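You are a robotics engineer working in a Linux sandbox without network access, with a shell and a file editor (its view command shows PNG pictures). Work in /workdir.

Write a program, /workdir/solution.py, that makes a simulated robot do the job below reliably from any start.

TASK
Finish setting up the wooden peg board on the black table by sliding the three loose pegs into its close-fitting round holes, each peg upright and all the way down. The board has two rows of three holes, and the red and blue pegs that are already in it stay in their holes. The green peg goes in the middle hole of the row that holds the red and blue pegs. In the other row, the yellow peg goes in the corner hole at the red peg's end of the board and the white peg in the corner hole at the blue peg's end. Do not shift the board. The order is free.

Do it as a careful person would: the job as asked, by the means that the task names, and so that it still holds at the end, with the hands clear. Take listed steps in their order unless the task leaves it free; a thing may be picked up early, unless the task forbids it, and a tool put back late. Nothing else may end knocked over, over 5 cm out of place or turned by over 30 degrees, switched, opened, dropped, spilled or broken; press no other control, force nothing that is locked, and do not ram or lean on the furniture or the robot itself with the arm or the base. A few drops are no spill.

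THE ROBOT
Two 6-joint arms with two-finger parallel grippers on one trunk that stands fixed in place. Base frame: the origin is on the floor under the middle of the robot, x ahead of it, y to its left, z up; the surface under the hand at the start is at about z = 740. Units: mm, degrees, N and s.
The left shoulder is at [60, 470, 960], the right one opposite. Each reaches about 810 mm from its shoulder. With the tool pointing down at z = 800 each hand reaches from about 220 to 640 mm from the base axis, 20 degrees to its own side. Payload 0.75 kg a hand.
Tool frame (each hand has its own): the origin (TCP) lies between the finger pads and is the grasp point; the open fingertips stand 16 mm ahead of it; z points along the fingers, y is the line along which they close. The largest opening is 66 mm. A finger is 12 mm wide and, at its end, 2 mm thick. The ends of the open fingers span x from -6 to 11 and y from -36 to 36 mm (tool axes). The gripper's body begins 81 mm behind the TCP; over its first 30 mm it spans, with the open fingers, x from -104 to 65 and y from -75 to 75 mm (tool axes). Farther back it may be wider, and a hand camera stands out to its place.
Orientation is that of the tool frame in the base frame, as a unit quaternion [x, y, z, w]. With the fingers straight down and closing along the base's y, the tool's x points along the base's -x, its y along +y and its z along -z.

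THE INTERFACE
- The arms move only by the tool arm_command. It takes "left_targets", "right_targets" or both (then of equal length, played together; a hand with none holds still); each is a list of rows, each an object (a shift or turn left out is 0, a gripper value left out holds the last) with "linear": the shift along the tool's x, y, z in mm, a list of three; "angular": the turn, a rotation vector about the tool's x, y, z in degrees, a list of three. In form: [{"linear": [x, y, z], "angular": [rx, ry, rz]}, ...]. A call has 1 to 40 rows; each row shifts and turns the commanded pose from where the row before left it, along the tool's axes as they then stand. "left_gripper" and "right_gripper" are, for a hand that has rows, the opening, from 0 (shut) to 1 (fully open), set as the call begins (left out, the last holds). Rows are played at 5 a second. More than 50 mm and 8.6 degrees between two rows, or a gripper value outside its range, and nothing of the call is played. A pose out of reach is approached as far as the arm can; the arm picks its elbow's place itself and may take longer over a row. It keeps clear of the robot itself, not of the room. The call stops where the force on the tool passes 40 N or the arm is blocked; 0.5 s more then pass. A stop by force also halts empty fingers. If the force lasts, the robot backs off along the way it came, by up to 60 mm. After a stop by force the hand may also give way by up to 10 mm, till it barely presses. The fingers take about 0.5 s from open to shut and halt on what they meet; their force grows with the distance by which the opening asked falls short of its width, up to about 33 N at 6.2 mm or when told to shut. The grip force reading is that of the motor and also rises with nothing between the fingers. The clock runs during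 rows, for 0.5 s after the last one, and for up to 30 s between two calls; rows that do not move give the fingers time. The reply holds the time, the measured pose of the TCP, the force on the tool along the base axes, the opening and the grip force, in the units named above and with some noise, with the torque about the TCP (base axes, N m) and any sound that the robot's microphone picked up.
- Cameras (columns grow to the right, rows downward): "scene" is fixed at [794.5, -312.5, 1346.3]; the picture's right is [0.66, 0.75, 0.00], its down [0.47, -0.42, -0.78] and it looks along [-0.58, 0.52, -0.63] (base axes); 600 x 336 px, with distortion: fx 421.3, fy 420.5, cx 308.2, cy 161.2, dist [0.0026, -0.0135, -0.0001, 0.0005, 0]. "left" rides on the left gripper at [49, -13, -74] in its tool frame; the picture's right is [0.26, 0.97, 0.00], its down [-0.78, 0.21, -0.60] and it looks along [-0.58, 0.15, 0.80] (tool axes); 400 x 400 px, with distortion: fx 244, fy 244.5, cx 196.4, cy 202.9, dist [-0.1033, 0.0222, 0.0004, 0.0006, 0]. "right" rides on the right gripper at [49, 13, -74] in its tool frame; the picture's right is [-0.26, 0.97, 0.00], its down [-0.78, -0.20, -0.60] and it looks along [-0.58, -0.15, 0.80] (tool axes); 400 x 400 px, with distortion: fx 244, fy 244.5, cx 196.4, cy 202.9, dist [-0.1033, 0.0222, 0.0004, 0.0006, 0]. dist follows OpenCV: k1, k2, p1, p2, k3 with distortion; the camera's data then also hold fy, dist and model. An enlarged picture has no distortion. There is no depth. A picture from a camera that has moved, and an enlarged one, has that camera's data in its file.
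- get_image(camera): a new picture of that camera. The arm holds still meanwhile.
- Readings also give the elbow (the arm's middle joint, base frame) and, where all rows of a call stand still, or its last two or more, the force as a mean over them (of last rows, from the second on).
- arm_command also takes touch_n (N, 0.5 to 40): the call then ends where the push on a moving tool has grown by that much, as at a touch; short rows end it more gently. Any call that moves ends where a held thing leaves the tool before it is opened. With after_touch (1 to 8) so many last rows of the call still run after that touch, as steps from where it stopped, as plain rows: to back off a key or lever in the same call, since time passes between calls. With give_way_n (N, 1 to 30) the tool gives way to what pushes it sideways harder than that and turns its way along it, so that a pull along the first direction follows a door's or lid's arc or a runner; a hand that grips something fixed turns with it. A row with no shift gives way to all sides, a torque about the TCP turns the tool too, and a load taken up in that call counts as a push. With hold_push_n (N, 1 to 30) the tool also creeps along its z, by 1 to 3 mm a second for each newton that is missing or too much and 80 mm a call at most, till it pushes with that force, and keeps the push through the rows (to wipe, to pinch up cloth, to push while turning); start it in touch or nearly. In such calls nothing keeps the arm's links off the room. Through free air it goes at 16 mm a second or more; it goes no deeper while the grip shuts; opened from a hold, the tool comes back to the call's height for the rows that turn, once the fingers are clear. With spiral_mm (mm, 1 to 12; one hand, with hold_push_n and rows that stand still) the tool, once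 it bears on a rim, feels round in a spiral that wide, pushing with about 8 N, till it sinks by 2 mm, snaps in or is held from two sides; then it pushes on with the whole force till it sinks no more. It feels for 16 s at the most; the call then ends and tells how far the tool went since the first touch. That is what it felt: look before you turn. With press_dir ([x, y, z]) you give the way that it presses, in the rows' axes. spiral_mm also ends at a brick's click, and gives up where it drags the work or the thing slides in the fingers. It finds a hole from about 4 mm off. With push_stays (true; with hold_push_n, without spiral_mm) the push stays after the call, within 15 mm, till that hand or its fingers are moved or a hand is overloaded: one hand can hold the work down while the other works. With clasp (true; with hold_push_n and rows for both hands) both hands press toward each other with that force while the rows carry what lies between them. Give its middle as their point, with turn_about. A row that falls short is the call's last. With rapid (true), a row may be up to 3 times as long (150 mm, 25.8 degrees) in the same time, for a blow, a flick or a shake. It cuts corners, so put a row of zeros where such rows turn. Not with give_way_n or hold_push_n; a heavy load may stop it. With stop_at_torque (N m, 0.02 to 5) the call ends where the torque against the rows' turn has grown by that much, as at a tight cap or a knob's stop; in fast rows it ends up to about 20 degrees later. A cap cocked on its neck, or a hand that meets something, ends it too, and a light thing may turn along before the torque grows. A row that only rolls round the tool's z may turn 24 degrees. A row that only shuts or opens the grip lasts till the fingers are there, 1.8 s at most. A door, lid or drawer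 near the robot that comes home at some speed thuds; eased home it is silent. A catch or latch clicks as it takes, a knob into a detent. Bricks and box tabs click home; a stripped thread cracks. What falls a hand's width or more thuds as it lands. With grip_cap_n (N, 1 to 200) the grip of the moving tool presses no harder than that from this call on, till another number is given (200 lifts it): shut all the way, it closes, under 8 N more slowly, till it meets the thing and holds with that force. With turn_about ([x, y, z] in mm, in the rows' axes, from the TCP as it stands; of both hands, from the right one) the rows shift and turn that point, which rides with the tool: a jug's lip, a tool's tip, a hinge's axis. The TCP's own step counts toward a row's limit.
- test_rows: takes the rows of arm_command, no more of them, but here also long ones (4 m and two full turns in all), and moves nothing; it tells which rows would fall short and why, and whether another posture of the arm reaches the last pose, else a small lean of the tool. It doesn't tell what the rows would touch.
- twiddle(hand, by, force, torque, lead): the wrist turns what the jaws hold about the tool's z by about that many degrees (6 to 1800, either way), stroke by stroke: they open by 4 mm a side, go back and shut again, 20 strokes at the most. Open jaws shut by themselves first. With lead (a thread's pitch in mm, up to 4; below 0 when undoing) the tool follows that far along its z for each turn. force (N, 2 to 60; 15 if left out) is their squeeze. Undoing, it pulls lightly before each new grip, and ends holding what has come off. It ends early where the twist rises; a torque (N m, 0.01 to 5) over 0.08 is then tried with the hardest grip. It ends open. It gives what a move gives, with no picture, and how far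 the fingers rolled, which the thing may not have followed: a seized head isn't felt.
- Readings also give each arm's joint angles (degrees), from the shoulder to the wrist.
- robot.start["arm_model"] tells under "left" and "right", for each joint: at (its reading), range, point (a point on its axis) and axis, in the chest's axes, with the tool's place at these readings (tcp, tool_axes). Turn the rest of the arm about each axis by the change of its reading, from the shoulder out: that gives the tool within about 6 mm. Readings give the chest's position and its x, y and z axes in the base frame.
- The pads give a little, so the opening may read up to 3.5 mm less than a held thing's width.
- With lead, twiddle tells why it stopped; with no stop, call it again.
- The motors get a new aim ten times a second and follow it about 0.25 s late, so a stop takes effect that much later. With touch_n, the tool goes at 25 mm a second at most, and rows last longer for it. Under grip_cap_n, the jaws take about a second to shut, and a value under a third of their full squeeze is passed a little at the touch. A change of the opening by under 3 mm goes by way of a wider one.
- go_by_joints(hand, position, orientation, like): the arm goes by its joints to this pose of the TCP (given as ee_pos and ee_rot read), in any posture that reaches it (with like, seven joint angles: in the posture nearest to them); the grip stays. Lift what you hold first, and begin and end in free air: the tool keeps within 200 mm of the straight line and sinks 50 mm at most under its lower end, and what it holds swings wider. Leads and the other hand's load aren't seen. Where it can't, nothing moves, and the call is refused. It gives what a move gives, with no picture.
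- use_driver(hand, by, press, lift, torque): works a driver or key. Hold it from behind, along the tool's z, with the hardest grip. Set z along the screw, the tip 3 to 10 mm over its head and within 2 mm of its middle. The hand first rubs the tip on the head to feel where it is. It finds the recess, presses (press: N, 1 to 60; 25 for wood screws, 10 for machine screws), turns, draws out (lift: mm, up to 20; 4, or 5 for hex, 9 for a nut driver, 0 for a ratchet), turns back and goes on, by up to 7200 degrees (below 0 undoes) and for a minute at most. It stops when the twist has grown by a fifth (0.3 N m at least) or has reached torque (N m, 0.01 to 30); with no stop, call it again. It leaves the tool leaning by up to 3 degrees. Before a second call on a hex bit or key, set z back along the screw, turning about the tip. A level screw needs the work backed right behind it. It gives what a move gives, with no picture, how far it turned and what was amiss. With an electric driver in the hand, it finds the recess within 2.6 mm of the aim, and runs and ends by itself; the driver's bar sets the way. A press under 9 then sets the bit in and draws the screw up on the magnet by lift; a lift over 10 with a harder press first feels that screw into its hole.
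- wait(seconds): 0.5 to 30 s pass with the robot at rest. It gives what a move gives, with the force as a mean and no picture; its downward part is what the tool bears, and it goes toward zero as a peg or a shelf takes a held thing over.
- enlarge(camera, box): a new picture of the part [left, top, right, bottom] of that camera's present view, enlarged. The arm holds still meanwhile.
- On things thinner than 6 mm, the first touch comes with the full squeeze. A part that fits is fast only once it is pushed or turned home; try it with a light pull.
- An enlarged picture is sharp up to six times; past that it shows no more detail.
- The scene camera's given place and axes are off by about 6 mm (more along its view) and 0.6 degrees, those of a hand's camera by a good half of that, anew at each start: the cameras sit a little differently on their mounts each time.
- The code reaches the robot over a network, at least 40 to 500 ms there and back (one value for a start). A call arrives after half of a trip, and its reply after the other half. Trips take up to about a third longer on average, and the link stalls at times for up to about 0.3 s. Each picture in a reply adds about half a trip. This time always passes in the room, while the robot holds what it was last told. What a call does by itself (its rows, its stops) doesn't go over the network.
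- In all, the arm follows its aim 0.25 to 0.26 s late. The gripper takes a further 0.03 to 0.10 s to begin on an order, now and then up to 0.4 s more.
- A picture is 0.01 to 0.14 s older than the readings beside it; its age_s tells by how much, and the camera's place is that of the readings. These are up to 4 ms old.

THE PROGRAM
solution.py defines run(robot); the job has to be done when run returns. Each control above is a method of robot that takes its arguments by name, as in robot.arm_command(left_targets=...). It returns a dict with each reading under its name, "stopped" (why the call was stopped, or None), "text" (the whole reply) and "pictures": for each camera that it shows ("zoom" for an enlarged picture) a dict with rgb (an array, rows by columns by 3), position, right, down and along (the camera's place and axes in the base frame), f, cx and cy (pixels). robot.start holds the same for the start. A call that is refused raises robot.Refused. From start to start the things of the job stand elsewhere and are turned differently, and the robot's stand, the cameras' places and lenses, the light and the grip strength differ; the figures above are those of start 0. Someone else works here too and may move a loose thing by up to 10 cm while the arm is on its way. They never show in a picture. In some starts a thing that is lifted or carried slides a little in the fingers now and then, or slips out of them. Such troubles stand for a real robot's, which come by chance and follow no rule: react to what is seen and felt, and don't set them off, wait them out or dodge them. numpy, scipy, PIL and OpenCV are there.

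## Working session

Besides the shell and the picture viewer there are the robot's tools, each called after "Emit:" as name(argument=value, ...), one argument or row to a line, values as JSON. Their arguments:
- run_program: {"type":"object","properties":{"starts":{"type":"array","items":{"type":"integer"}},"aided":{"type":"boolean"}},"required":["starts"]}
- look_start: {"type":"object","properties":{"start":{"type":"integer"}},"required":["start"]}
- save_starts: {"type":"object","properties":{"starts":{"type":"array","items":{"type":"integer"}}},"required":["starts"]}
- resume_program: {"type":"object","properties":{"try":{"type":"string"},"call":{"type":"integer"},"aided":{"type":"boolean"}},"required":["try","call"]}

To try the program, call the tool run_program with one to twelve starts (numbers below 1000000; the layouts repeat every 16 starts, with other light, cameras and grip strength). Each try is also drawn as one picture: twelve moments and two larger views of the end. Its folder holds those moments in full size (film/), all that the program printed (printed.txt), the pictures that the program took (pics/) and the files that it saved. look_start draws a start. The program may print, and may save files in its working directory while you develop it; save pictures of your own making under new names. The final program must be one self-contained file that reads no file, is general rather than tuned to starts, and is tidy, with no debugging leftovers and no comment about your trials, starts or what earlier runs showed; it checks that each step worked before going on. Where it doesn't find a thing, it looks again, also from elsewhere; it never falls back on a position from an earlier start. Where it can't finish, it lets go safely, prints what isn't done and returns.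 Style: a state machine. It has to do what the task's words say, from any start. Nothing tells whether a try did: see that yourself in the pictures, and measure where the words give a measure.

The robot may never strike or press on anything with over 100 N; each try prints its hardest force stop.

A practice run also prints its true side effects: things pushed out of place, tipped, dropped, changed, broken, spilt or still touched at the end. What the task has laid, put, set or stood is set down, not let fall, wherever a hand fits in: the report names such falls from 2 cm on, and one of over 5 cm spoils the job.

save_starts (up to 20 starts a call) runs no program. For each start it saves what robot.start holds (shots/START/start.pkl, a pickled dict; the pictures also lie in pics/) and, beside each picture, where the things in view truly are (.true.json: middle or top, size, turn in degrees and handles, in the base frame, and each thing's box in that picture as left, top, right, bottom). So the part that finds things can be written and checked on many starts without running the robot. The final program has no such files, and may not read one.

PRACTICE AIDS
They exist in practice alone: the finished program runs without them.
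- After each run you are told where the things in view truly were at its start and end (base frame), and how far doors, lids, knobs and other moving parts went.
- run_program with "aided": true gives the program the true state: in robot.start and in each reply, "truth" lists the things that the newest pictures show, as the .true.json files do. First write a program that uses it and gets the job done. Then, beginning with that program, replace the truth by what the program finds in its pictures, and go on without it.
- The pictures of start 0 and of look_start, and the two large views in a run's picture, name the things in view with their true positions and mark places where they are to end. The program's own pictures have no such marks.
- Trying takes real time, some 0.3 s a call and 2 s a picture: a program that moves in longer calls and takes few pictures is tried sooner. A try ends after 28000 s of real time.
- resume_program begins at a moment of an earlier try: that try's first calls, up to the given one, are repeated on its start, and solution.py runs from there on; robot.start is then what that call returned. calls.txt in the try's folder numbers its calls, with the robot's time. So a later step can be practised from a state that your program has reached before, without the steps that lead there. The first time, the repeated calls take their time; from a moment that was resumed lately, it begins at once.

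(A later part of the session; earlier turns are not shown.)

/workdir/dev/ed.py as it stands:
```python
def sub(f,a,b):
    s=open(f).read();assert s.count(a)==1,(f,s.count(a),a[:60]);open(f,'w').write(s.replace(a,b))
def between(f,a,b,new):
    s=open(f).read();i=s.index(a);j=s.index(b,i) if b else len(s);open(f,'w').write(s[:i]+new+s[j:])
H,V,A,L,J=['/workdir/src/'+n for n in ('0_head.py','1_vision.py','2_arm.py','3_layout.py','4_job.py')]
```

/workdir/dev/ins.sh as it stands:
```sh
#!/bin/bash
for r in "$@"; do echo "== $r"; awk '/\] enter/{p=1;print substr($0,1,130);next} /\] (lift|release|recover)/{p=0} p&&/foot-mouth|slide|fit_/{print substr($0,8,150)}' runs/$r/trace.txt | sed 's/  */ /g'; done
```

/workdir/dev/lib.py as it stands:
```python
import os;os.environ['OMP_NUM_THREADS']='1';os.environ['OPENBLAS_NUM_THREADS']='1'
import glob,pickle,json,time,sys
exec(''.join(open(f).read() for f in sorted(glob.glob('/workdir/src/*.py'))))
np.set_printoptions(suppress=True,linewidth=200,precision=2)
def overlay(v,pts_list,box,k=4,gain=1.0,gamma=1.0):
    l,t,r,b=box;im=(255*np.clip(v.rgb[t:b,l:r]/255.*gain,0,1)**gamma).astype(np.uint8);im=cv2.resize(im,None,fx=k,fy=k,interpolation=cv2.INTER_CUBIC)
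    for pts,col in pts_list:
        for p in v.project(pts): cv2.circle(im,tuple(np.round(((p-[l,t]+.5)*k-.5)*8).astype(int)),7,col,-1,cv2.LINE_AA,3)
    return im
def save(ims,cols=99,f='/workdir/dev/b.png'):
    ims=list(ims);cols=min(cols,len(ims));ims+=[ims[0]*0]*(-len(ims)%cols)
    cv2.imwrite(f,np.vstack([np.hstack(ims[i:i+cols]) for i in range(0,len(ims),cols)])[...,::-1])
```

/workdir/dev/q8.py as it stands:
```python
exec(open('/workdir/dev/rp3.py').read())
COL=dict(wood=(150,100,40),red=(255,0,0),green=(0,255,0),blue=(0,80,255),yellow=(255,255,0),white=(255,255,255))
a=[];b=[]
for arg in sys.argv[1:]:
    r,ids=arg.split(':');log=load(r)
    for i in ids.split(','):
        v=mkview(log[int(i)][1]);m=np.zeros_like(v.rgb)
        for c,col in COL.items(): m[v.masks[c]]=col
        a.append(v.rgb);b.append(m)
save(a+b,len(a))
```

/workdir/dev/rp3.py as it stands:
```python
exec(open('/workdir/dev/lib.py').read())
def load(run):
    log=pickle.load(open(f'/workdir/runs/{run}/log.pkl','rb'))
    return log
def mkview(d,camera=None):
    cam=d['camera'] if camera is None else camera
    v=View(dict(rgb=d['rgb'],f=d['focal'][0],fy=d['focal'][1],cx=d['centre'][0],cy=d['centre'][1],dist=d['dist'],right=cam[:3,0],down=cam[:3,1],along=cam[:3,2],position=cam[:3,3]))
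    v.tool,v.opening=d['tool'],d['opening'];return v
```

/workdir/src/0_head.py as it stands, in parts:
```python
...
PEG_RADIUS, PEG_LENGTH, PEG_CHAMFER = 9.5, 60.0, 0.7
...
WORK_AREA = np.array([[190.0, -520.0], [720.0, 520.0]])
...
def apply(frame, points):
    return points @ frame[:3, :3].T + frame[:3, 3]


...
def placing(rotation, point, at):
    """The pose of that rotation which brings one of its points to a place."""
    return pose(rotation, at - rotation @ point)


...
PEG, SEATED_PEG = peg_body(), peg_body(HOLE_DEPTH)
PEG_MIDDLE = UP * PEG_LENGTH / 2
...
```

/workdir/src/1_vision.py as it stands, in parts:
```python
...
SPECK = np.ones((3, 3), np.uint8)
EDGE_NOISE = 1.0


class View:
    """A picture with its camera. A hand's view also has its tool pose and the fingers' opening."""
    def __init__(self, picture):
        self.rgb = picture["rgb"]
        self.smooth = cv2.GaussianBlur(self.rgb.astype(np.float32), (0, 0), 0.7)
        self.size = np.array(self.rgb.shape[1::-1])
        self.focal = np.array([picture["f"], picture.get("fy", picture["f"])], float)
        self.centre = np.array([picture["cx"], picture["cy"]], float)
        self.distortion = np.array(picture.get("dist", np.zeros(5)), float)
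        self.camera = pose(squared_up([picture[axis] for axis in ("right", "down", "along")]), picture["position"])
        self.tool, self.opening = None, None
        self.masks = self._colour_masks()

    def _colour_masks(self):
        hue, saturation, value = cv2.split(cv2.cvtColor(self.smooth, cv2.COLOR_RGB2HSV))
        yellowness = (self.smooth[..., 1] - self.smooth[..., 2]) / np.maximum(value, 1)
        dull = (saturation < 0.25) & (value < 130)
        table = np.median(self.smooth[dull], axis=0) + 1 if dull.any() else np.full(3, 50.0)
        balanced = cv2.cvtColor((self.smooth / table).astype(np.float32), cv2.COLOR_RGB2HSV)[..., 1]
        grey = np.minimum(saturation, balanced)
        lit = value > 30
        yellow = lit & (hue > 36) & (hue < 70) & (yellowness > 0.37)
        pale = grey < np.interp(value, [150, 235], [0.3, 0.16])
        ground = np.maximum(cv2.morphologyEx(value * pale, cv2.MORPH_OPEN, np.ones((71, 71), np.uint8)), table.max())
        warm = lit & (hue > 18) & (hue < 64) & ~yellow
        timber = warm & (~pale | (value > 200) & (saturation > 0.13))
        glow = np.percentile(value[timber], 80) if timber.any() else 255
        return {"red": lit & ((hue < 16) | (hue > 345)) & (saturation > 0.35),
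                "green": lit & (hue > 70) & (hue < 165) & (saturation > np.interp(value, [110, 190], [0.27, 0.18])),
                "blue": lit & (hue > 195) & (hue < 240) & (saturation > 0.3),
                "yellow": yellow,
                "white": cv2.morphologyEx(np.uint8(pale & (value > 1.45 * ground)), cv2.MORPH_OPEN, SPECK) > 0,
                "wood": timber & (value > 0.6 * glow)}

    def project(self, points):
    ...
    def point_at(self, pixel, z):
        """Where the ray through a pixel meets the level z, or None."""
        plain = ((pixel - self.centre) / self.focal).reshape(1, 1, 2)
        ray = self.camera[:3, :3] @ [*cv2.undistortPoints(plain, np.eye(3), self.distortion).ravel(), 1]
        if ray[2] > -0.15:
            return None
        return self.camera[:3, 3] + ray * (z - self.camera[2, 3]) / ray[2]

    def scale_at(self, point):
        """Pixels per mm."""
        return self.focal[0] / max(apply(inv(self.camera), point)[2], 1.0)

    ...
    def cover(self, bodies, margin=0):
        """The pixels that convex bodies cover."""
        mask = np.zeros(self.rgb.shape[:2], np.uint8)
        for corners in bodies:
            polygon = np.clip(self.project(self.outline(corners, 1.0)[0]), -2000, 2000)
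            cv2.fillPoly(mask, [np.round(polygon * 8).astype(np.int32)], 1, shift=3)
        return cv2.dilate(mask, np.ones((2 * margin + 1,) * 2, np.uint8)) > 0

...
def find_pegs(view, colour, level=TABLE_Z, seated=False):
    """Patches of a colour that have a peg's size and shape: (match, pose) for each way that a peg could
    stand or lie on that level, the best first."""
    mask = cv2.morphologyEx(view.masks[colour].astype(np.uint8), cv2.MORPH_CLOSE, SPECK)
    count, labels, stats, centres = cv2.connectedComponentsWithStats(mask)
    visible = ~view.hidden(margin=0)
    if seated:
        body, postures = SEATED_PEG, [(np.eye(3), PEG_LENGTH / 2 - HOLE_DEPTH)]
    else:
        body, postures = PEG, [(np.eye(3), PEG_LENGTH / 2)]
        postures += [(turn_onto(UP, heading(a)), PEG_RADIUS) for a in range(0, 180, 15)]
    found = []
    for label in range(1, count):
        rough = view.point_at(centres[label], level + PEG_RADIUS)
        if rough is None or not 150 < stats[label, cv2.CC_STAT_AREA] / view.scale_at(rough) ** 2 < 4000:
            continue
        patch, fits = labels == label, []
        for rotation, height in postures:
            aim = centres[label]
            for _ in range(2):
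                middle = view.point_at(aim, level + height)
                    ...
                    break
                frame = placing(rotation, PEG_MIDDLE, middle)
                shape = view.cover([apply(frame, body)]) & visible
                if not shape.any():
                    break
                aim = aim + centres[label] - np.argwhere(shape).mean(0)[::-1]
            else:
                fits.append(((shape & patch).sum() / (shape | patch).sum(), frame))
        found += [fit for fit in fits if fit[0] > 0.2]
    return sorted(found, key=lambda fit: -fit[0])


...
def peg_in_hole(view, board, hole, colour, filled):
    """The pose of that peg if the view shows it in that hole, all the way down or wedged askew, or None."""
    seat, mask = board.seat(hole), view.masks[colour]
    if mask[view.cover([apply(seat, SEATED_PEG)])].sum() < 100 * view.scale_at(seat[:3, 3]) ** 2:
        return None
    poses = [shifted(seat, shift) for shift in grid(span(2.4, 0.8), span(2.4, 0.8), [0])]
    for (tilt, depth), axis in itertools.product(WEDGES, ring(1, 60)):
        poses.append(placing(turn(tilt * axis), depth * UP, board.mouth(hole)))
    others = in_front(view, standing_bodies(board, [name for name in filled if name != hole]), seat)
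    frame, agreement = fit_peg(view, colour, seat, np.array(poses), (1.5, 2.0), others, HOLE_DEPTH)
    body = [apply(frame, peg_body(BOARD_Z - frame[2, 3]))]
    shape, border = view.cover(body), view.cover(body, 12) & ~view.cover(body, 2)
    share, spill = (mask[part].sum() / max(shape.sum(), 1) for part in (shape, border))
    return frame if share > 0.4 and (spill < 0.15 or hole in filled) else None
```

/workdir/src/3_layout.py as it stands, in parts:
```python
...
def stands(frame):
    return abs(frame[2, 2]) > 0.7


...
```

Emit:
run_program(
  starts=[8,10,11,12],
)

```text
start 8: the program ran to its end; ended at 237 s after 111 calls; force stops 0; side effects: none; picture: runs/014_start8/film.png
truly, at the start (base frame, mm): wooden peg middle [479.0, 35.0, 770.0], turned -105.0 degrees; back middle hole top [354.0, 169.0, 746.0], turned -90.0 degrees; wooden peg middle [350.0, 299.0, 770.0], turned -90.0 degrees; front left hole top [306.0, 217.0, 746.0], turned -90.0 degrees; wooden peg middle [305.0, 48.0, 770.0], turned 89.0 degrees; front right hole top [306.0, 121.0, 746.0], turned -90.0 degrees; wooden peg middle [354.0, 217.0, 776.0], turned -90.0 degrees; wooden peg middle [354.0, 121.0, 776.0], turned -90.0 degrees; peg board middle [330.0, 169.0, 753.0], turned -90.0 degrees; spare ball middle [690.0, 493.0, 775.0], turned -90.0 degrees; spare ball middle [684.0, 566.0, 775.0], turned -90.0 degrees; tumbler middle [595.0, 130.0, 786.0], turned -90.0 degrees; lid middle [730.0, 130.0, 900.0], turned -60.0 degrees; spare ball middle [753.0, 563.0, 775.0], turned -90.0 degrees; ball tray middle [750.0, 530.0, 757.0], turned -88.0 degrees; travel mug middle [730.0, 130.0, 816.0], turned -60.0 degrees
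truly, at the end (base frame, mm): wooden peg middle [354.0, 169.0, 776.0], turned -96.0 degrees; back middle hole top [354.0, 169.0, 746.0], turned -90.0 degrees; wooden peg middle [307.0, 217.0, 776.0], turned -105.0 degrees; front left hole top [307.0, 217.0, 746.0], turned -90.0 degrees; wooden peg middle [306.0, 121.0, 776.0], turned 95.0 degrees; front right hole top [306.0, 121.0, 746.0], turned -90.0 degrees; wooden peg middle [354.0, 217.0, 776.0], turned -90.0 degrees; peg board middle [330.0, 169.0, 753.0], turned -90.0 degrees; foam ball middle [626.0, -401.0, 772.0], turned -87.0 degrees; wooden peg middle [354.0, 121.0, 776.0], turned -90.0 degrees; foam ball middle [658.0, -592.0, 773.0], turned -75.0 degrees; spare ball middle [690.0, 493.0, 775.0], turned -90.0 degrees; second target rod middle [702.0, -396.0, 774.0], turned to 0.0 degrees (shut 0.0, open 8.0)
truly, parts that move: second target rod turns from 0 (shut) to 8 (open) degrees: 0 at the start, 0 to 0 on the way, 0 at the end
SiAGLcaeIR iAGLcaeIR iAGLcaeIR iF | calls 111 pics 38 t 237 real 201

start 10: the program ran to its end; ended at 332 s after 144 calls; force stops 0; side effects: none; picture: runs/014_start10/film.png
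truly, at the start (base frame, mm): wooden peg middle [429.0, -125.0, 770.0], turned 82.0 degrees; back middle hole top [363.0, 0.0, 746.0], turned -90.0 degrees; wooden peg middle [359.0, 130.0, 770.0], turned -90.0 degrees; front left hole top [315.0, 48.0, 746.0], turned -90.0 degrees; wooden peg middle [283.0, -153.0, 770.0], turned 180.0 degrees; front right hole top [315.0, -48.0, 746.0], turned -90.0 degrees; wooden peg middle [363.0, 48.0, 776.0], turned -90.0 degrees; wooden peg middle [363.0, -48.0, 776.0], turned -90.0 degrees; peg board middle [339.0, 0.0, 753.0], turned -90.0 degrees; tumbler middle [545.0, 80.0, 786.0], turned -90.0 degrees; lid middle [680.0, 80.0, 900.0], turned -60.0 degrees; travel mug middle [680.0, 80.0, 816.0], turned -60.0 degrees
truly, at the end (base frame, mm): wooden peg middle [364.0, -1.0, 776.0], turned 103.0 degrees; back middle hole top [363.0, -1.0, 746.0], turned -89.0 degrees; wooden peg middle [315.0, 47.0, 776.0], turned -99.0 degrees; front left hole top [315.0, 47.0, 746.0], turned -89.0 degrees; wooden peg middle [316.0, -50.0, 776.0], turned 148.0 degrees; front right hole top [316.0, -49.0, 746.0], turned -89.0 degrees; foam ball middle [576.0, -451.0, 772.0], turned -87.0 degrees; spare ball middle [640.0, 443.0, 775.0], turned -90.0 degrees; spare ball middle [634.0, 516.0, 775.0], turned -90.0 degrees; second target rod middle [652.0, -446.0, 774.0], turned to 0.0 degrees (shut 0.0, open 8.0); foam ball middle [608.0, -642.0, 773.0], turned -75.0 degrees; spare ball middle [703.0, 513.0, 775.0], turned -90.0 degrees; fifth target rod middle [667.0, -627.0, 774.0], turned to 0.0 degrees (shut 0.0, open 8.0); ball tray middle [700.0, 480.0, 757.0], turned -88.0 degrees
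truly, parts that move: second target rod turns from 0 (shut) to 8 (open) degrees: 0 at the start, 0 to 0 on the way, 0 at the end; fifth target rod turns from 0 (shut) to 8 (open) degrees: 0 at the start, 0 to 0 on the way, 0 at the end
SiAGLcaeIR iAGLcaeLcaLcaeIR iiAGLcaeIR iF | calls 144 pics 50 t 332 real 274

start 11: the program ran to its end; ended at 248 s after 112 calls; force stops 0; side effects: none; picture: runs/014_start11/film.png
truly, at the start (base frame, mm): wooden peg middle [543.0, -182.0, 770.0], turned 10.0 degrees; back middle hole top [450.0, 0.0, 746.0], turned -90.0 degrees; wooden peg middle [446.0, 130.0, 770.0], turned -90.0 degrees; front left hole top [402.0, 48.0, 746.0], turned -90.0 degrees; wooden peg middle [421.0, -143.0, 770.0], turned 154.0 degrees; front right hole top [402.0, -48.0, 746.0], turned -90.0 degrees; wooden peg middle [450.0, -48.0, 776.0], turned -90.0 degrees; wooden peg middle [450.0, 48.0, 776.0], turned -90.0 degrees; peg board middle [426.0, 0.0, 753.0], turned -90.0 degrees; tumbler middle [595.0, 80.0, 786.0], turned -90.0 degrees; foam ball middle [626.0, -451.0, 772.0], turned -87.0 degrees; lid middle [730.0, 80.0, 900.0], turned -60.0 degrees; second target rod middle [702.0, -446.0, 774.0], turned to 0.0 degrees (shut 0.0, open 8.0); travel mug middle [730.0, 80.0, 816.0], turned -60.0 degrees
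truly, at the end (base frame, mm): wooden peg middle [450.0, 0.0, 776.0], turned 48.0 degrees; back middle hole top [450.0, 0.0, 746.0], turned -90.0 degrees; wooden peg middle [402.0, 48.0, 776.0], turned -99.0 degrees; front left hole top [402.0, 48.0, 746.0], turned -90.0 degrees; wooden peg middle [402.0, -48.0, 776.0], turned 165.0 degrees; front right hole top [402.0, -48.0, 746.0], turned -90.0 degrees; foam ball middle [626.0, -451.0, 772.0], turned -87.0 degrees; spare ball middle [690.0, 443.0, 775.0], turned -90.0 degrees; spare ball middle [684.0, 516.0, 775.0], turned -90.0 degrees; second target rod middle [702.0, -446.0, 774.0], turned to 0.0 degrees (shut 0.0, open 8.0); foam ball middle [658.0, -642.0, 773.0], turned -75.0 degrees
truly, parts that move: second target rod turns from 0 (shut) to 8 (open) degrees: 0 at the start, 0 to 0 on the way, 0 at the end; first target rod turns from 0 (shut) to 8 (open) degrees: -0 at the start, -0 to -0 on the way, -0 at the end
SiAGLcaeIR iSiAGLcaeIR iiAGLcaeIR iF | calls 112 pics 39 t 248 real 202

start 12: the program ran to its end; ended at 351 s after 158 calls; force stops 0; side effects: none; picture: runs/014_start12/film.png
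truly, at the start (base frame, mm): wooden peg middle [517.0, -56.0, 770.0], turned 146.0 degrees; back middle hole top [404.0, 42.0, 746.0], turned -90.0 degrees; wooden peg middle [400.0, 172.0, 770.0], turned -90.0 degrees; front left hole top [356.0, 90.0, 746.0], turned -90.0 degrees; wooden peg middle [367.0, -173.0, 770.0], turned 144.0 degrees; front right hole top [356.0, -6.0, 746.0], turned -90.0 degrees; wooden peg middle [404.0, 90.0, 776.0], turned -90.0 degrees; wooden peg middle [404.0, -6.0, 776.0], turned -90.0 degrees; peg board middle [380.0, 42.0, 753.0], turned -90.0 degrees; tumbler middle [645.0, 80.0, 786.0], turned -90.0 degrees
truly, at the end (base frame, mm): wooden peg middle [404.0, 42.0, 776.0], turned 176.0 degrees; back middle hole top [404.0, 42.0, 746.0], turned -90.0 degrees; wooden peg middle [356.0, 90.0, 776.0], turned -97.0 degrees; front left hole top [356.0, 90.0, 746.0], turned -90.0 degrees; wooden peg middle [367.0, -173.0, 770.0], turned 144.0 degrees; front right hole top [356.0, -6.0, 746.0], turned -90.0 degrees; foam ball middle [676.0, -451.0, 772.0], turned -87.0 degrees; wooden peg middle [404.0, 90.0, 776.0], turned -90.0 degrees
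Not done: the white peg is not in its hole.
SiAGLcaeIR iiAGLcaeIR iSiASiASiASiASiSiSiSiSF | calls 158 pics 65 t 351 real 281
```

```bash
cd /workdir; grep -E "loose|\] (survey|inspect|approach)|fit_peg.*white" runs/014_start12/trace.txt | sed 's/  */ /g' | cut -c1-140 | sed -n '1,50p' | grep -v "^$"; grep -E "loose|\] (survey|inspect)|find_b" runs/014_start11/trace.txt | sed 's/  */ /g' | cut -c1-140 | head -16;  dev/ins.sh 014_start10 | grep -v fit_board | cut -c1-100 | sed -n 12,40p
```

```text
[0] survey None left tcp [ 317.5 157.6 1036. ] w 65.7 
[15] loose {'green': ([528.0, -59.0, 770.0], 'up'), 'yellow': ([410.0, 170.0, 770.0], 'up'), 'white': ([602.0, 472.0, 750.0], 'LYING')} []
[15] inspect green right tcp [ 329.9 -451.2 1003.2] w 66.4 grip [19.3 -0. 45.2] 25.0
[27] fit_peg v17 white [356.8 83.3 760.4] d[-1.5 2. 14.4] ax[ 8.4 -15. ] ag 0.06
[27] loose {'green': ([520.0, -65.0, 770.0], 'up'), 'yellow': ([403.0, 164.0, 770.0], 'up'), 'white': ([602.0, 472.0, 750.0], 'LYING')} []
[27] approach green right tcp [364.4 1.4 945.6] w 66.4 grip [19.3 -0. 45.2] 25.0
[77] inspect green right tcp [408. 34.5 874.6] w 31.3 grip [19.3 0.5 47.5] 22.1
[82] fit_peg v97 white [355.8 79.7 760.2] d[-1.6 -1.6 14.2] ax[14.4 10.4] ag 0.13
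[82] loose {'yellow': ([401.0, 165.0, 770.0], 'up'), 'white': ([192.0, -299.0, 750.0], 'LYING')} ['green']
[82] inspect yellow left tcp [328.6 450. 997.4] w 65.7 grip [ 9.1 -0. 48.4] 10.0
[96] loose {'yellow': ([400.0, 177.0, 770.0], 'up'), 'white': ([192.0, -299.0, 750.0], 'LYING')} ['green']
[96] approach yellow left tcp [365.9 56.4 950.2] w 65.7 grip [ 9.1 -0. 48.4] 10.0
[159] inspect yellow left tcp [360.3 94.7 879.3] w 31.5 grip [ 6.7 -0.4 51.2] 6.0
[163] loose {'white': ([192.0, -299.0, 750.0], 'LYING')} ['green', 'yellow']
[163] survey yellow left tcp [361.8 71.4 949.3] w 65.8 grip [ 6.7 -0.4 51.2] 6.0
[174] loose {'white': ([414.0, 519.0, 750.0], 'LYING')} ['green', 'yellow']
[174] inspect white left tcp [291. 258.7 980.5] w 65.8 grip [35.6 -0. 31.5] 55.0
[183] loose {'white': ([414.0, 519.0, 750.0], 'LYING')} ['green', 'yellow']
[183] approach white left tcp [362.8 69. 946. ] w 65.8 grip [35.6 -0. 31.5] 55.0
[194] fit_peg v233 white [379.1 521.1 749.9] d[-4.6 2.3 0.4] ax[57.2 -3. ] ag 0.00
[194] survey white left tcp [495.4 515.2 845.7] w 42.3 grip [35.6 -0. 31.5] 55.0
[205] loose {'white': ([322.0, 202.0, 770.0], 'up')} ['green', 'yellow']
[205] inspect white left tcp [290.1 260.8 983. ] w 42.3 grip [ 9.1 -0. 48.4] 10.0
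[212] loose {'white': ([322.0, 202.0, 770.0], 'up')} ['green', 'yellow']
[212] approach white left tcp [360.7 68.9 948.7] w 65.8 grip [ 9.1 -0. 48.4] 10.0
[219] fit_peg v260 white [327.5 204.3 738.3] d[ 5.9 1.9 -1.7] ax[-1. 0.6] ag 0.00
[219] fit_peg v260 white [210. 153.6 752. ] d[1.1 0.7 2.5] ax[33. 46.8] ag 0.30
[219] fit_peg v260 white [209.7 152.3 749.5] d[-6.9 2.1 0. ] ax[32.9 46.9] ag 0.27
[219] fit_peg v260 white [241.3 195.1 745.3] d[6.4 8.6 5.3] ax[1.3 0.2] ag 0.42
[219] fit_peg v260 white [196.2 161.9 749.4] d[-5.5 3.4 -0.1] ax[47.5 32.1] ag 0.29
[219] survey white left tcp [309.4 216.3 902.5] w 42.0 grip [ 9.1 -0. 48.4] 10.0
[229] loose {'white': ([321.0, 203.0, 770.0], 'up')} ['green', 'yellow']
[229] inspect white left tcp [290.7 259.1 981.8] w 42.0 grip [ 9.1 -0. 48.4] 10.0
[237] loose {'white': ([321.0, 203.0, 770.0], 'up')} ['green', 'yellow']
[237] approach white left tcp [364. 71.9 948.9] w 66.1 grip [ 9.1 -0. 48.4] 10.0
[244] fit_peg v289 white [330.2 205.7 734.2] d[ 8.7 3.2 -5.8] ax[-0.6 0.5] ag 0.00
[244] fit_peg v289 white [209.4 151.7 749.4] d[ 1.3 -0.9 -0.1] ax[33.3 46.6] ag 0.23
[244] fit_peg v289 white [209.4 153.9 754. ] d[-6.2 4.1 4.5] ax[33.1 46.8] ag 0.28
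[244] fit_peg v289 white [240.8 195.4 747.2] d[6.8 9.4 7.2] ax[ 1.2 -0.5] ag 0.41
[244] fit_peg v289 white [196.5 160.9 749.3] d[-4.3 2.7 -0.2] ax[46.3 33.8] ag 0.29
[244] survey white left tcp [309. 216.5 904.1] w 41.9 grip [ 9.1 -0. 48.4] 10.0
[254] loose {'white': ([609.0, 436.0, 770.0], 'up')} ['green', 'yellow']
[254] inspect white left tcp [292.3 258.6 980.6] w 41.9 grip [ 9.1 -0. 48.4] 10.0
[261] loose {'white': ([609.0, 436.0, 770.0], 'up')} ['green', 'yellow']
[261] approach white left tcp [360.6 69.4 948.8] w 66.1 grip [ 9.1 -0. 48.4] 10.0
[269] fit_peg v318 white [603.4 441.4 736.8] d[-5.6 5.4 -3.2] ax[ 0.1 -0. ] ag 0.00
[269] survey white left tcp [588.3 434.7 899.1] w 42.2 grip [ 9.1 -0. 48.4] 10.0
[278] loose {'white': ([630.0, 448.0, 750.0], 'LYING')} ['green', 'yellow']
[278] inspect white left tcp [290.1 261.1 982.6] w 42.2 grip [ 9.1 -0. 48.4] 10.0
[286] loose {'white': ([630.0, 448.0, 750.0], 'LYING')} ['green', 'yellow']
[0] survey None left tcp [ 339.1 102.5 1031.4] w 66.1 
[12] find_board v6 [408.6 -8.8 766. ]
[12] loose {'green': ([525.0, -191.0, 770.0], 'up'), 'white': ([407.0, -150.0, 770.0], 'up'), 'yellow': ([433.0, 125.0, 770.0], 'up')} []
[12] inspect green right tcp [ 327.3 -453. 1004.7] w 65.8 grip [12.6 -0. 47.6] 15.0
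[21] find_board v19 [409.1 -8.6 766. ]
[21] loose {'green': ([521.0, -185.0, 770.0], 'up'), 'white': ([421.0, -138.0, 770.0], 'up'), 'yellow': ([447.0, 137.0, 770.0], 'up')} []
[88] inspect green right tcp [444.2 -2.1 875.1] w 31.2 grip [13.6 0.4 47.4] 19.8
[93] find_board v108 None
[93] survey green right tcp [392.5 -32.7 944.3] w 65.8 grip [13.6 0.4 47.4] 19.8
[99] find_board v114 [422.1 3.6 766. ]
[99] loose {'white': ([421.0, -138.0, 770.0], 'up'), 'yellow': ([447.0, 137.0, 770.0], 'up')} ['green']
[99] inspect white right tcp [ 329.9 -450. 1005.5] w 65.8 grip [ 9.1 -0. 48.4] 10.0
[108] find_board v127 [423.4 3. 766. ]
[108] loose {'white': ([421.0, -136.0, 770.0], 'up'), 'yellow': ([448.0, 139.0, 770.0], 'up')} ['green']
[163] inspect white right tcp [399.3 -44.3 874. ] w 31.2 grip [ 7.7 0.5 50.6] 9.4
[167] find_board v205 [423.1 4.7 766. ]
[138] enter white right tcp [315.9 -43.8 824.4] w 18.2 grip [ 8.1 0.1 49.4] 10.6
 foot-mouth [1.9 2.7 8.4] tilt [ 0.8 -1.2]
 ~ slide want [ -5.8 -0. -15.4] err [ 1.3 -0.2 3. ] b 0.1 -0.3 0.1 0.1 -0.2 0.1 tr 1.03 F8
 ~ slide want [-1.2 -0. -3. ] err [0.2 0.3 0.4] b 0.1 -0.3 0.1 0.1 -0.2 0.1 tr 1.04 F2
 fit_peg v185 white [313. -47.1 761.4] d[0. 0.2 2. ] ax[ 3.1 -0.3] ag 0.49
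 fit_peg v185 white [316.6 -43.4 764.2] d[3.6 4. 4.7] ax[-3.6 -7. ] ag 0.72
[226] enter white right tcp [319.5 -42.5 817.1] w 18.4 grip [ 2.9 -0.4 41.8] 1.5
 foot-mouth [1.7 2.7 9.3] tilt [-0.5 -0.3]
 ~ slide want [ -6.1 0. -16.3] err [-1.7 0.6 -0.9] b 0.1 -0.6 -0.0 0.3 0.0 0.2 tr 1.22 F8
 fit_peg v296 white [315.2 -48.3 756.8] d[ 3.6 2.5 -1.4] ax[-4.4 -2.6] ag 0.80
 fit_peg v296 white [317.5 -48.8 760.2] d[5.9 2. 1.9] ax[-9. -2.7] ag 0.78
 foot-mouth [-3.6 0.9 -5.5] tilt [-4.6 -2.6]
 ~ slide want [ 5.1 -5.4 -14.5] err [0.4 1.8 1.2] b 0.1 -0.5 -0.0 0.3 -0.0 0.2 tr 1.24 F4
 fit_peg v305 white [319.6 -47.8 749.3] d[-1.7 -2.5 1.8] ax[-2.5 1. ] ag 0.88
 fit_peg v305 white [320.3 -46.8 751.1] d[-0.9 -1.4 3.6] ax[-4.9 -0.6] ag 0.58
[307] enter yellow left tcp [323.4 55.6 825.1] w 18.2 grip [10.6 -0.6 49.9] 11.8
 foot-mouth [ 1.2 -2. 8.1] tilt [-0.8 -0.1]
 ~ slide want [ -5.9 0.1 -15.1] err [0.5 0.2 1.1] b 0.1 -0.4 -0.1 0.1 -0.2 0.1 tr 1.03 F7
 fit_peg v395 yellow [324.5 57.7 760.1] d[ 1.6 -2.2 -0.1] ax[-2.2 1.5] ag 0.64
 fit_peg v395 yellow [324.9 57.5 760. ] d[ 2. -2.5 -0.1] ax[-2.6 1.7] ag 0.61
 foot-mouth [-0.1 0.1 -5.5] tilt [-1.5 1.2]
 ~ slide want [ 2.9 0.1 -14.5] err [ 0. -0.1 0. ] b 0.1 -0.4 -0.1 0.0 -0.2 0.1 tr 1.03 F6
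 fit_peg v402 yellow [324.3 57.6 746.3] d[-0.9 1.8 0.3] ax[-0. -0.6] ag 0.72
 fit_peg v402 yellow [329.3 52.9 748.6] d[ 4.1 -2.8 2.6] ax[-7.5 6.4] ag 0.55
```

View /workdir/runs/014_start12/film.png

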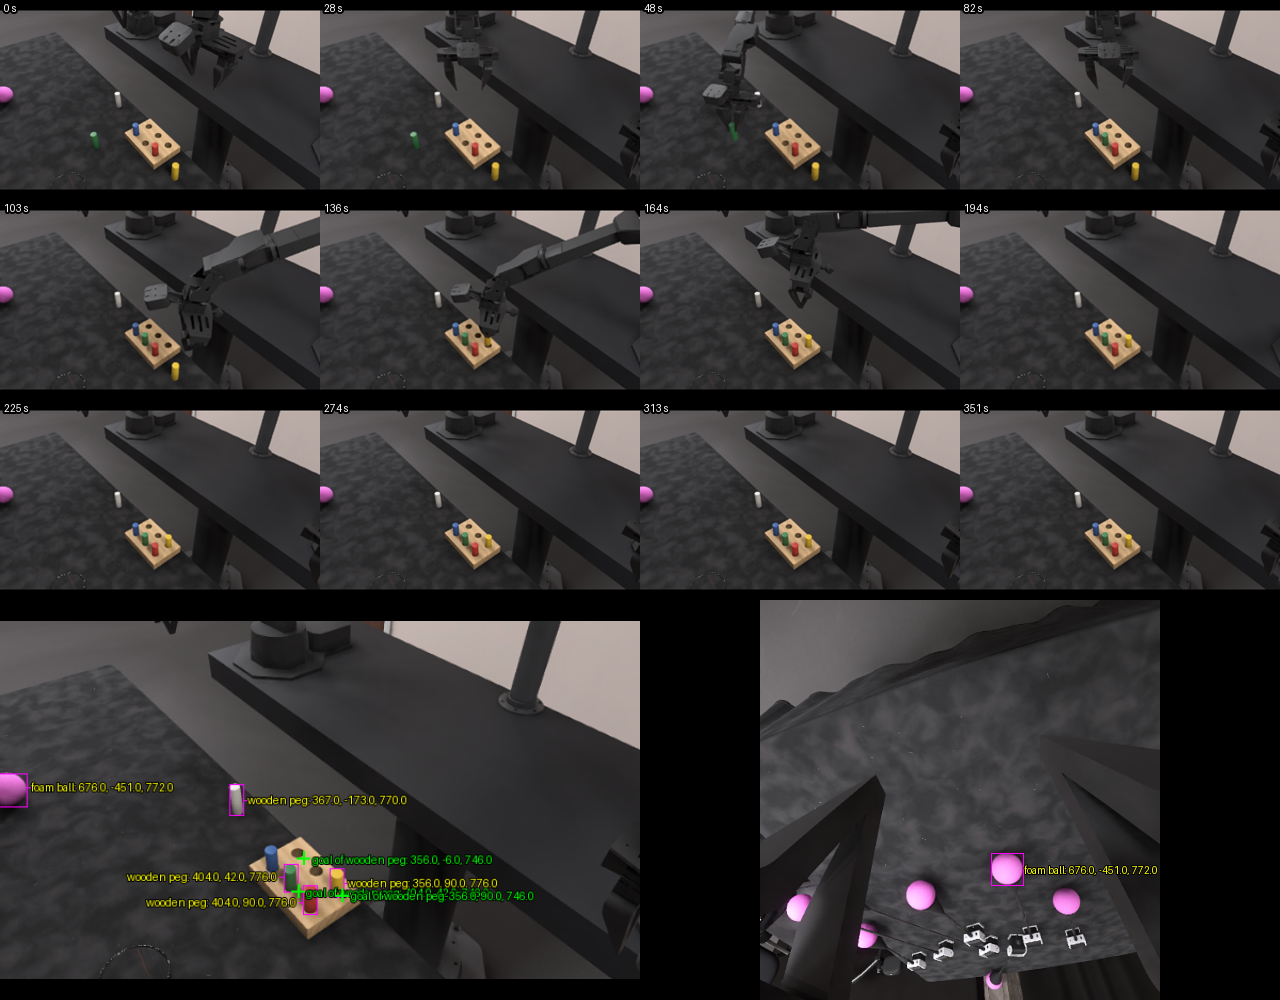

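```bash
cd /workdir; cat > /tmp/q.py <<'EOF'
exec(open('/workdir/dev/rp3.py').read())
log=load('014_start12');ims=[]
ids=[i for i,(k,e) in enumerate(log) if k=='view' and e['tool'] is None]
for i in ids[:2]:
    v=mkview(log[i][1]);c=v.project(np.array([367,-173,770.])).astype(int);box=(c[0]-45,c[1]-40,c[0]+45,c[1]+40)
    ims.append(overlay(v,[],box,4,gamma=.7));print(v.smooth[c[1],c[0]-12:c[0]+12].max(1).round())
    m=v.rgb.copy();m[v.masks['white']]=(255,0,255);v.rgb=m;ims.append(overlay(v,[],box,4))
save(ims)
log=load('014_start11')
for k,e in log:
    if k in('fit_board','find_board') and e['view']==108: print(k,e['res'])
EOF
python3 /tmp/q.py; cat dev/t_scene.py; cp dev/b.png dev/c.png; python3 dev/q8.py 014_start11:108 014_start12:260 014_start12:233
```

```text
[ 39.  56.  93. 123. 136. 145. 151. 155. 156. 155. 153. 142. 108.  64.  48.  47.  48.  48.  48.  47.  46.  44.  43.  45.]
[ 42.  54.  82. 104. 114. 120. 124. 125. 126. 124. 121. 114.  90.  60.  49.  49.  50.  50.  50.  49.  48.  46.  45.  46.]
fit_board [('Board', array([[  1.  ,  -0.  ,   0.06, 432.55],
       [  0.  ,   1.  ,  -0.  ,   5.95],
       [ -0.06,   0.  ,   1.  , 747.41],
       [  0.  ,   0.  ,   0.  ,   1.  ]]), 1), np.float64(0.21696696696696696)]
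find_board None
exec(open('/workdir/dev/lib.py').read())
for s in sorted(int(x.split('/')[-1]) for x in glob.glob('/workdir/shots/*')):
    d=pickle.load(open(f'/workdir/shots/{s}/start.pkl','rb'));t0=time.time()
    th=json.load(open(f'/workdir/shots/{s}/pics/000_scene.true.json'))['things']
    pegs=np.array([t['centre'] for t in th if t['name']=='wooden peg']);B=np.array([t['centre'] for t in th if t['name']=='peg board'][0])
    v=View(d['pictures']['scene']);L=Layout();b=L.board=find_board(v,FIXED)
    if b is None: print(s,'NO BOARD');continue
    e=b.frame[:2,3]-B[:2];out=f'{s:2d} m{match_board(v,b,FIXED,reach=4)[1]:.2f}';bad=0
    for c in LOOSE:
        f=L.candidates(v,c)
        if not f: out+=f' | {c} NONE';bad=1;continue
        m=middle(f[0]);ee=norm(pegs[:,:2]-m[:2]+e,axis=1).min()
        iou=max(x[0] for x in find_pegs(v,c) if norm(middle(x[1])-m)<20)
        far=sum(norm(middle(x)-m)>60 for x in f)
        out+=f' | {c[0]} {iou:.2f} e{ee:.0f} {"up" if stands(f[0]) else "LY"} o{far}'
        bad|=ee>12 or not stands(f[0]) or far>0 or iou<.7
    if bad:print(out)
```

View /workdir/dev/c.png

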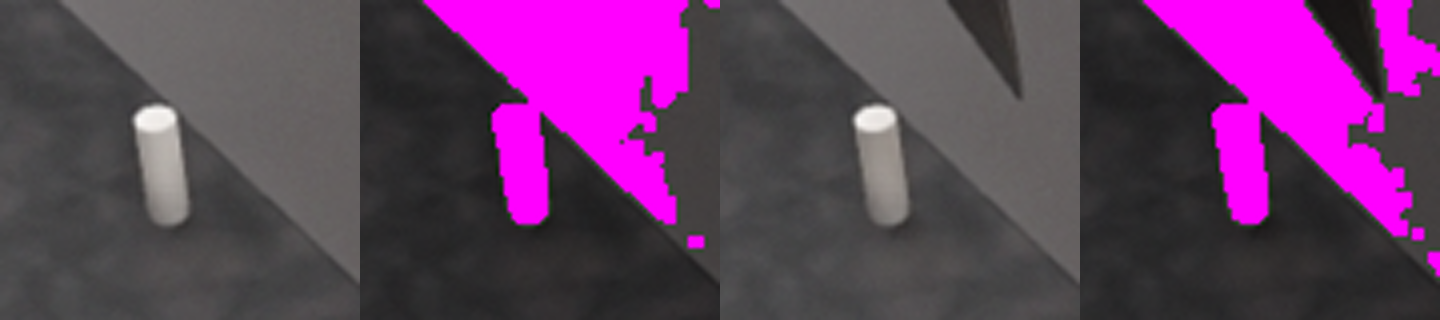

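View /workdir/dev/b.png

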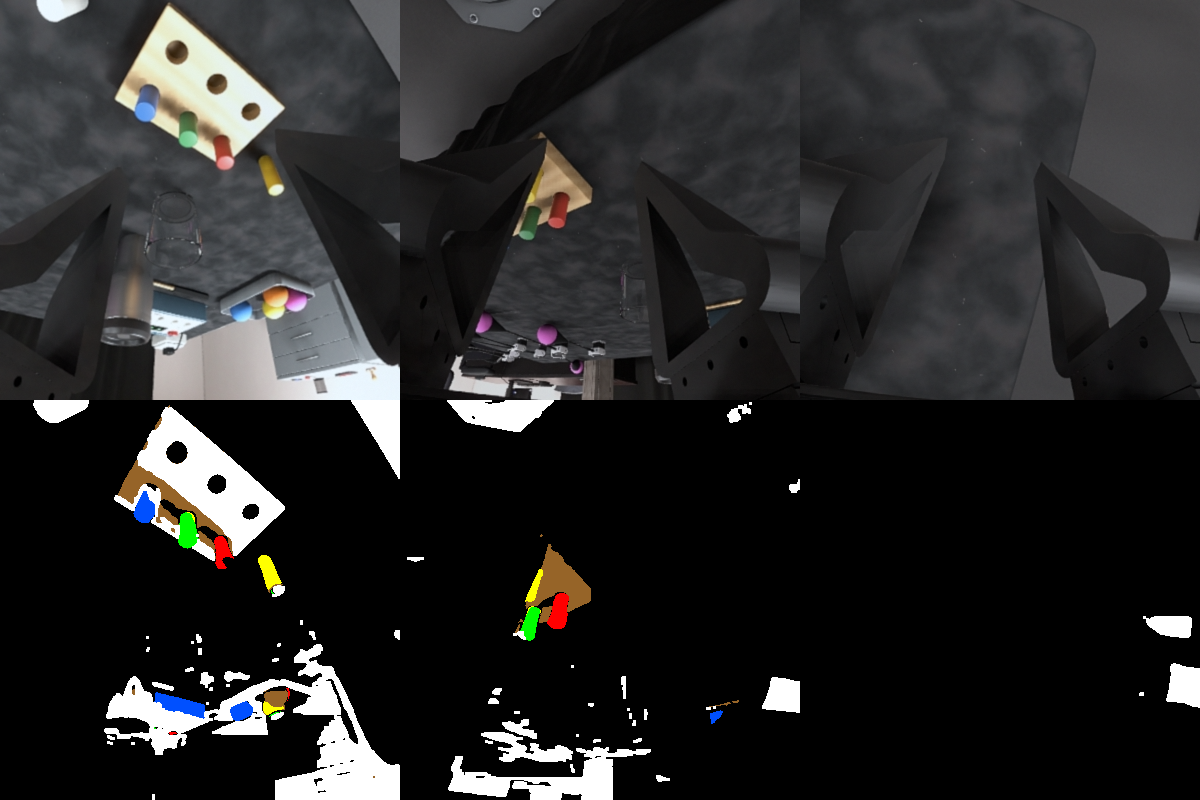

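```bash
cd /workdir; cat > /tmp/e.py <<'EOF'
exec(open('/workdir/dev/ed.py').read())
sub(V,'''        self.masks = self._colour_masks()

    def _colour_masks(self):
''','''        self.masks, self.lightness = self._colour_masks()

    def _colour_masks(self):
        """A mask for each colour, and how many times lighter each pixel is than the ground around it."""
''')
sub(V,'''        warm = lit & (hue > 18) & (hue < 64) & ~yellow
        timber = warm & (~pale | (value > 200) & (saturation > 0.13))
''','''        timber = lit & (hue > 18) & (hue < 64) & ~pale & ~yellow
''')
sub(V,'''"wood": timber & (value > 0.6 * glow)}
''','''"wood": timber & (value > 0.6 * glow) | pale & (value > 200)}, value / ground

    def patches(self, colour):
        """(mask, middle) of each patch of a colour. White is also cut at higher levels, to part it from grey."""
        for level in (0, 2.0, 2.8) if colour == "white" else (0,):
            mask = cv2.morphologyEx(np.uint8(self.masks[colour] & (self.lightness > level)), cv2.MORPH_CLOSE, SPECK)
            count, labels, stats, centres = cv2.connectedComponentsWithStats(mask)
            for label in np.flatnonzero(stats[1:, cv2.CC_STAT_AREA] > 25) + 1:
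                patch = labels == label
                if colour != "white" or np.percentile(self.lightness[patch], 95) > WHITENESS:
                    yield patch, centres[label]
''')
sub(V,'EDGE_NOISE = 1.0\n','EDGE_NOISE, WHITENESS = 1.0, 0.0\n')
sub(V,'''    mask = cv2.morphologyEx(view.masks[colour].astype(np.uint8), cv2.MORPH_CLOSE, SPECK)
    count, labels, stats, centres = cv2.connectedComponentsWithStats(mask)
    visible''','''    visible''')
between(V,'    for label in range(1, count):','        found += [fit','''    for patch, centre in view.patches(colour):
        rough = view.point_at(centre, level + PEG_RADIUS)
        if rough is None or not 150 < patch.sum() / view.scale_at(rough) ** 2 < 4000:
            continue
        fits = []
        for rotation, height in postures:
            aim = centre
            for _ in range(2):
                middle = view.point_at(aim, level + height)
                if middle is None:
                    break
                frame = placing(rotation, PEG_MIDDLE, middle)
                shape = view.cover([apply(frame, body)]) & visible
                if not shape.any():
                    break
                aim = aim + centre - np.argwhere(shape).mean(0)[::-1]
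            else:
                fits.append(((shape & patch).sum() / (shape | patch).sum(), frame))
''')
sub(V,'share > 0.4 and (spill < 0.15 or hole in filled) else None','share > 0.4 and spill < 0.15 or share > 0.25 and colour == hole in filled else None')
EOF
python3 /tmp/e.py; cat > dev/t_white.py <<'EOF'
exec(open('/workdir/dev/rp3.py').read())
def rate(v,tag,truth,tol):
    T=[];Jk=[];t0=time.time()
    fs=[(m,f) for m,f in find_pegs(v,'white') if m>.4 and np.all((WORK_AREA[0]<middle(f)[:2])&(middle(f)[:2]<WORK_AREA[1]))]
    for m,f in fs:
        sh=v.cover([apply(f,PEG)]);w=np.percentile(v.lightness[sh],95)
        (T if norm(truth-middle(f)[:2],axis=1).min()<tol else Jk).append((m,w,stands(f),middle(f)[:2].round()))
    s=lambda x:'%.2f w%.1f %s'%(x[0],x[1],'up' if x[2] else 'ly')
    Jb=[j for j in Jk if j[1]>2.4]
    print(tag,'T',s(T[0]) if T else '-','J',s(Jk[0]) if Jk else '-','JB',(s(Jb[0]),Jb[0][3]) if Jb else '-','%.1fs'%(time.time()-t0))
if sys.argv[1]=='s':
  for s in range(0,36):
    d=pickle.load(open(f'/workdir/shots/{s}/start.pkl','rb'))
    th=json.load(open(f'/workdir/shots/{s}/pics/000_scene.true.json'))['things']
    rate(View(d['pictures']['scene']),s,np.array([t['centre'][:2] for t in th if t['name']=='wooden peg']),45)
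else:
  log=load('014_start12')
  for i,(k,e) in enumerate(log):
    if k=='view' and i>150: rate(mkview(e),f"{i} {'S' if e['tool'] is None else 'H'}",np.array([[367,-173.]]),45)
EOF
python3 dev/t_white.py s > /tmp/a.txt & python3 dev/t_white.py l | grep -v "T - J - " | head -30; wait; cat /tmp/a.txt
```

```text
156 H T - J 0.58 w2.6 ly JB ('0.58 w2.6 ly', array([297., -50.])) 0.4s
169 H T - J 0.59 w2.6 ly JB ('0.59 w2.6 ly', array([297., -53.])) 0.3s
178 H T - J 0.59 w2.6 ly JB ('0.59 w2.6 ly', array([297., -50.])) 0.3s
185 H T - J 0.56 w2.6 ly JB ('0.56 w2.6 ly', array([297., -30.])) 0.3s
192 H T - J 0.58 w3.6 ly JB ('0.58 w3.6 ly', array([492.,  11.])) 0.7s
203 H T - J 0.54 w2.2 up JB - 0.7s
208 S T 0.81 w4.7 ly J 0.40 w4.7 ly JB ('0.40 w4.7 ly', array([ 343., -215.])) 0.4s
213 S T 0.84 w4.9 up J - JB - 0.4s
222 H T - J 0.80 w2.2 ly JB - 0.7s
227 S T 0.79 w4.7 ly J - JB - 0.3s
240 S T 0.83 w4.8 up J - JB - 0.5s
249 H T - J 0.82 w2.2 ly JB - 0.8s
254 S T 0.79 w4.7 ly J - JB - 0.3s
260 H T - J 0.78 w2.2 ly JB - 0.6s
269 S T 0.83 w4.8 up J - JB - 0.4s
278 H T - J 0.75 w2.2 ly JB - 0.6s
283 S T 0.79 w4.7 ly J - JB - 0.2s
289 H T - J 0.78 w2.2 ly JB - 0.5s
298 S T 0.83 w4.8 up J - JB - 0.4s
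307 H T - J 0.81 w2.2 ly JB - 0.7s
312 S T 0.80 w4.7 ly J - JB - 0.2s
323 S T 0.84 w4.8 up J - JB - 0.5s
332 H T - J 0.77 w2.2 ly JB - 0.7s
337 S T 0.79 w4.7 ly J - JB - 0.3s
342 S T 0.83 w4.9 up J - JB - 0.5s
351 H T - J 0.80 w2.2 ly JB - 0.8s
356 S T 0.81 w4.7 ly J 0.41 w4.7 ly JB ('0.41 w4.7 ly', array([ 340., -217.])) 0.5s
361 S T 0.84 w4.9 up J - JB - 0.4s
370 H T - J 0.77 w2.2 ly JB - 0.7s
375 S T 0.79 w4.7 ly J - JB - 0.4s
0 T 0.92 w4.8 up J 0.60 w3.6 ly JB ('0.60 w3.6 ly', array([689., 317.])) 1.0s
1 T 0.66 w3.8 up J - JB - 0.5s
2 T 0.91 w3.8 ly J 0.43 w3.8 ly JB ('0.43 w3.8 ly', array([342., -85.])) 1.0s
3 T 0.89 w4.4 up J 0.70 w2.3 ly JB - 0.7s
4 T 0.88 w4.3 up J - JB - 0.5s
5 T 0.80 w3.6 up J - JB - 1.2s
6 T 0.81 w3.9 up J 0.46 w2.3 ly JB - 0.4s
7 T 0.77 w3.6 ly J - JB - 0.6s
8 T 0.91 w4.7 up J 0.80 w4.7 ly JB ('0.80 w4.7 ly', array([251.,  57.])) 0.5s
9 T 0.87 w4.2 ly J - JB - 1.4s
10 T 0.92 w4.0 up J 0.53 w2.7 ly JB ('0.53 w2.7 ly', array([714., 209.])) 0.8s
11 T 0.91 w4.3 up J 0.63 w2.4 ly JB ('0.63 w2.4 ly', array([650., 485.])) 0.6s
12 T 0.80 w4.9 up J 0.51 w5.0 ly JB ('0.51 w5.0 ly', array([ 355., -217.])) 0.6s
13 T 0.90 w4.6 up J - JB - 0.5s
14 T 0.82 w4.1 ly J 0.60 w4.1 ly JB ('0.60 w4.1 ly', array([ 303., -129.])) 0.8s
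15 T 0.73 w3.1 up J 0.54 w1.5 ly JB ('0.52 w3.1 ly', array([ 267., -181.])) 0.9s
16 T 0.88 w4.2 up J 0.66 w1.6 ly JB - 1.0s
17 T 0.71 w3.6 up J 0.42 w3.6 ly JB ('0.42 w3.6 ly', array([324., -78.])) 0.9s
18 T 0.72 w3.3 up J - JB - 0.6s
19 T 0.83 w3.9 ly J 0.62 w3.4 ly JB ('0.62 w3.4 ly', array([606., 146.])) 1.0s
20 T 0.87 w4.3 up J - JB - 0.7s
21 T 0.85 w4.0 up J 0.56 w3.3 ly JB ('0.56 w3.3 ly', array([693., 210.])) 0.8s
22 T 0.82 w3.8 up J - JB - 0.7s
23 T 0.73 w3.5 ly J 0.47 w3.5 ly JB ('0.47 w3.5 ly', array([ 313., -121.])) 1.2s
24 T 0.80 w4.0 up J 0.83 w4.0 ly JB ('0.83 w4.0 ly', array([350.,  29.])) 1.3s
25 T 0.89 w4.8 up J 0.81 w4.9 ly JB ('0.81 w4.9 ly', array([ 354., -257.])) 1.2s
26 T 0.92 w4.4 up J - JB - 0.3s
27 T 0.93 w4.6 up J - JB - 0.7s
28 T 0.83 w3.6 up J 0.65 w1.6 ly JB - 1.0s
29 T 0.90 w4.8 up J 0.51 w5.2 ly JB ('0.51 w5.2 ly', array([638.,  37.])) 1.1s
30 T 0.80 w3.5 up J 0.42 w3.5 ly JB ('0.42 w3.5 ly', array([ 360., -116.])) 1.1s
31 T 0.71 w3.4 up J 0.55 w2.3 ly JB - 0.8s
32 T 0.90 w4.0 up J 0.61 w4.0 ly JB ('0.61 w4.0 ly', array([598., 146.])) 1.0s
33 T 0.88 w4.2 up J 0.52 w2.8 ly JB ('0.52 w2.8 ly', array([685., 406.])) 1.5s
34 T 0.85 w3.7 up J - JB - 1.0s
35 T 0.91 w4.5 up J 0.51 w2.1 ly JB ('0.49 w5.0 ly', array([532.,  34.])) 1.2s
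```

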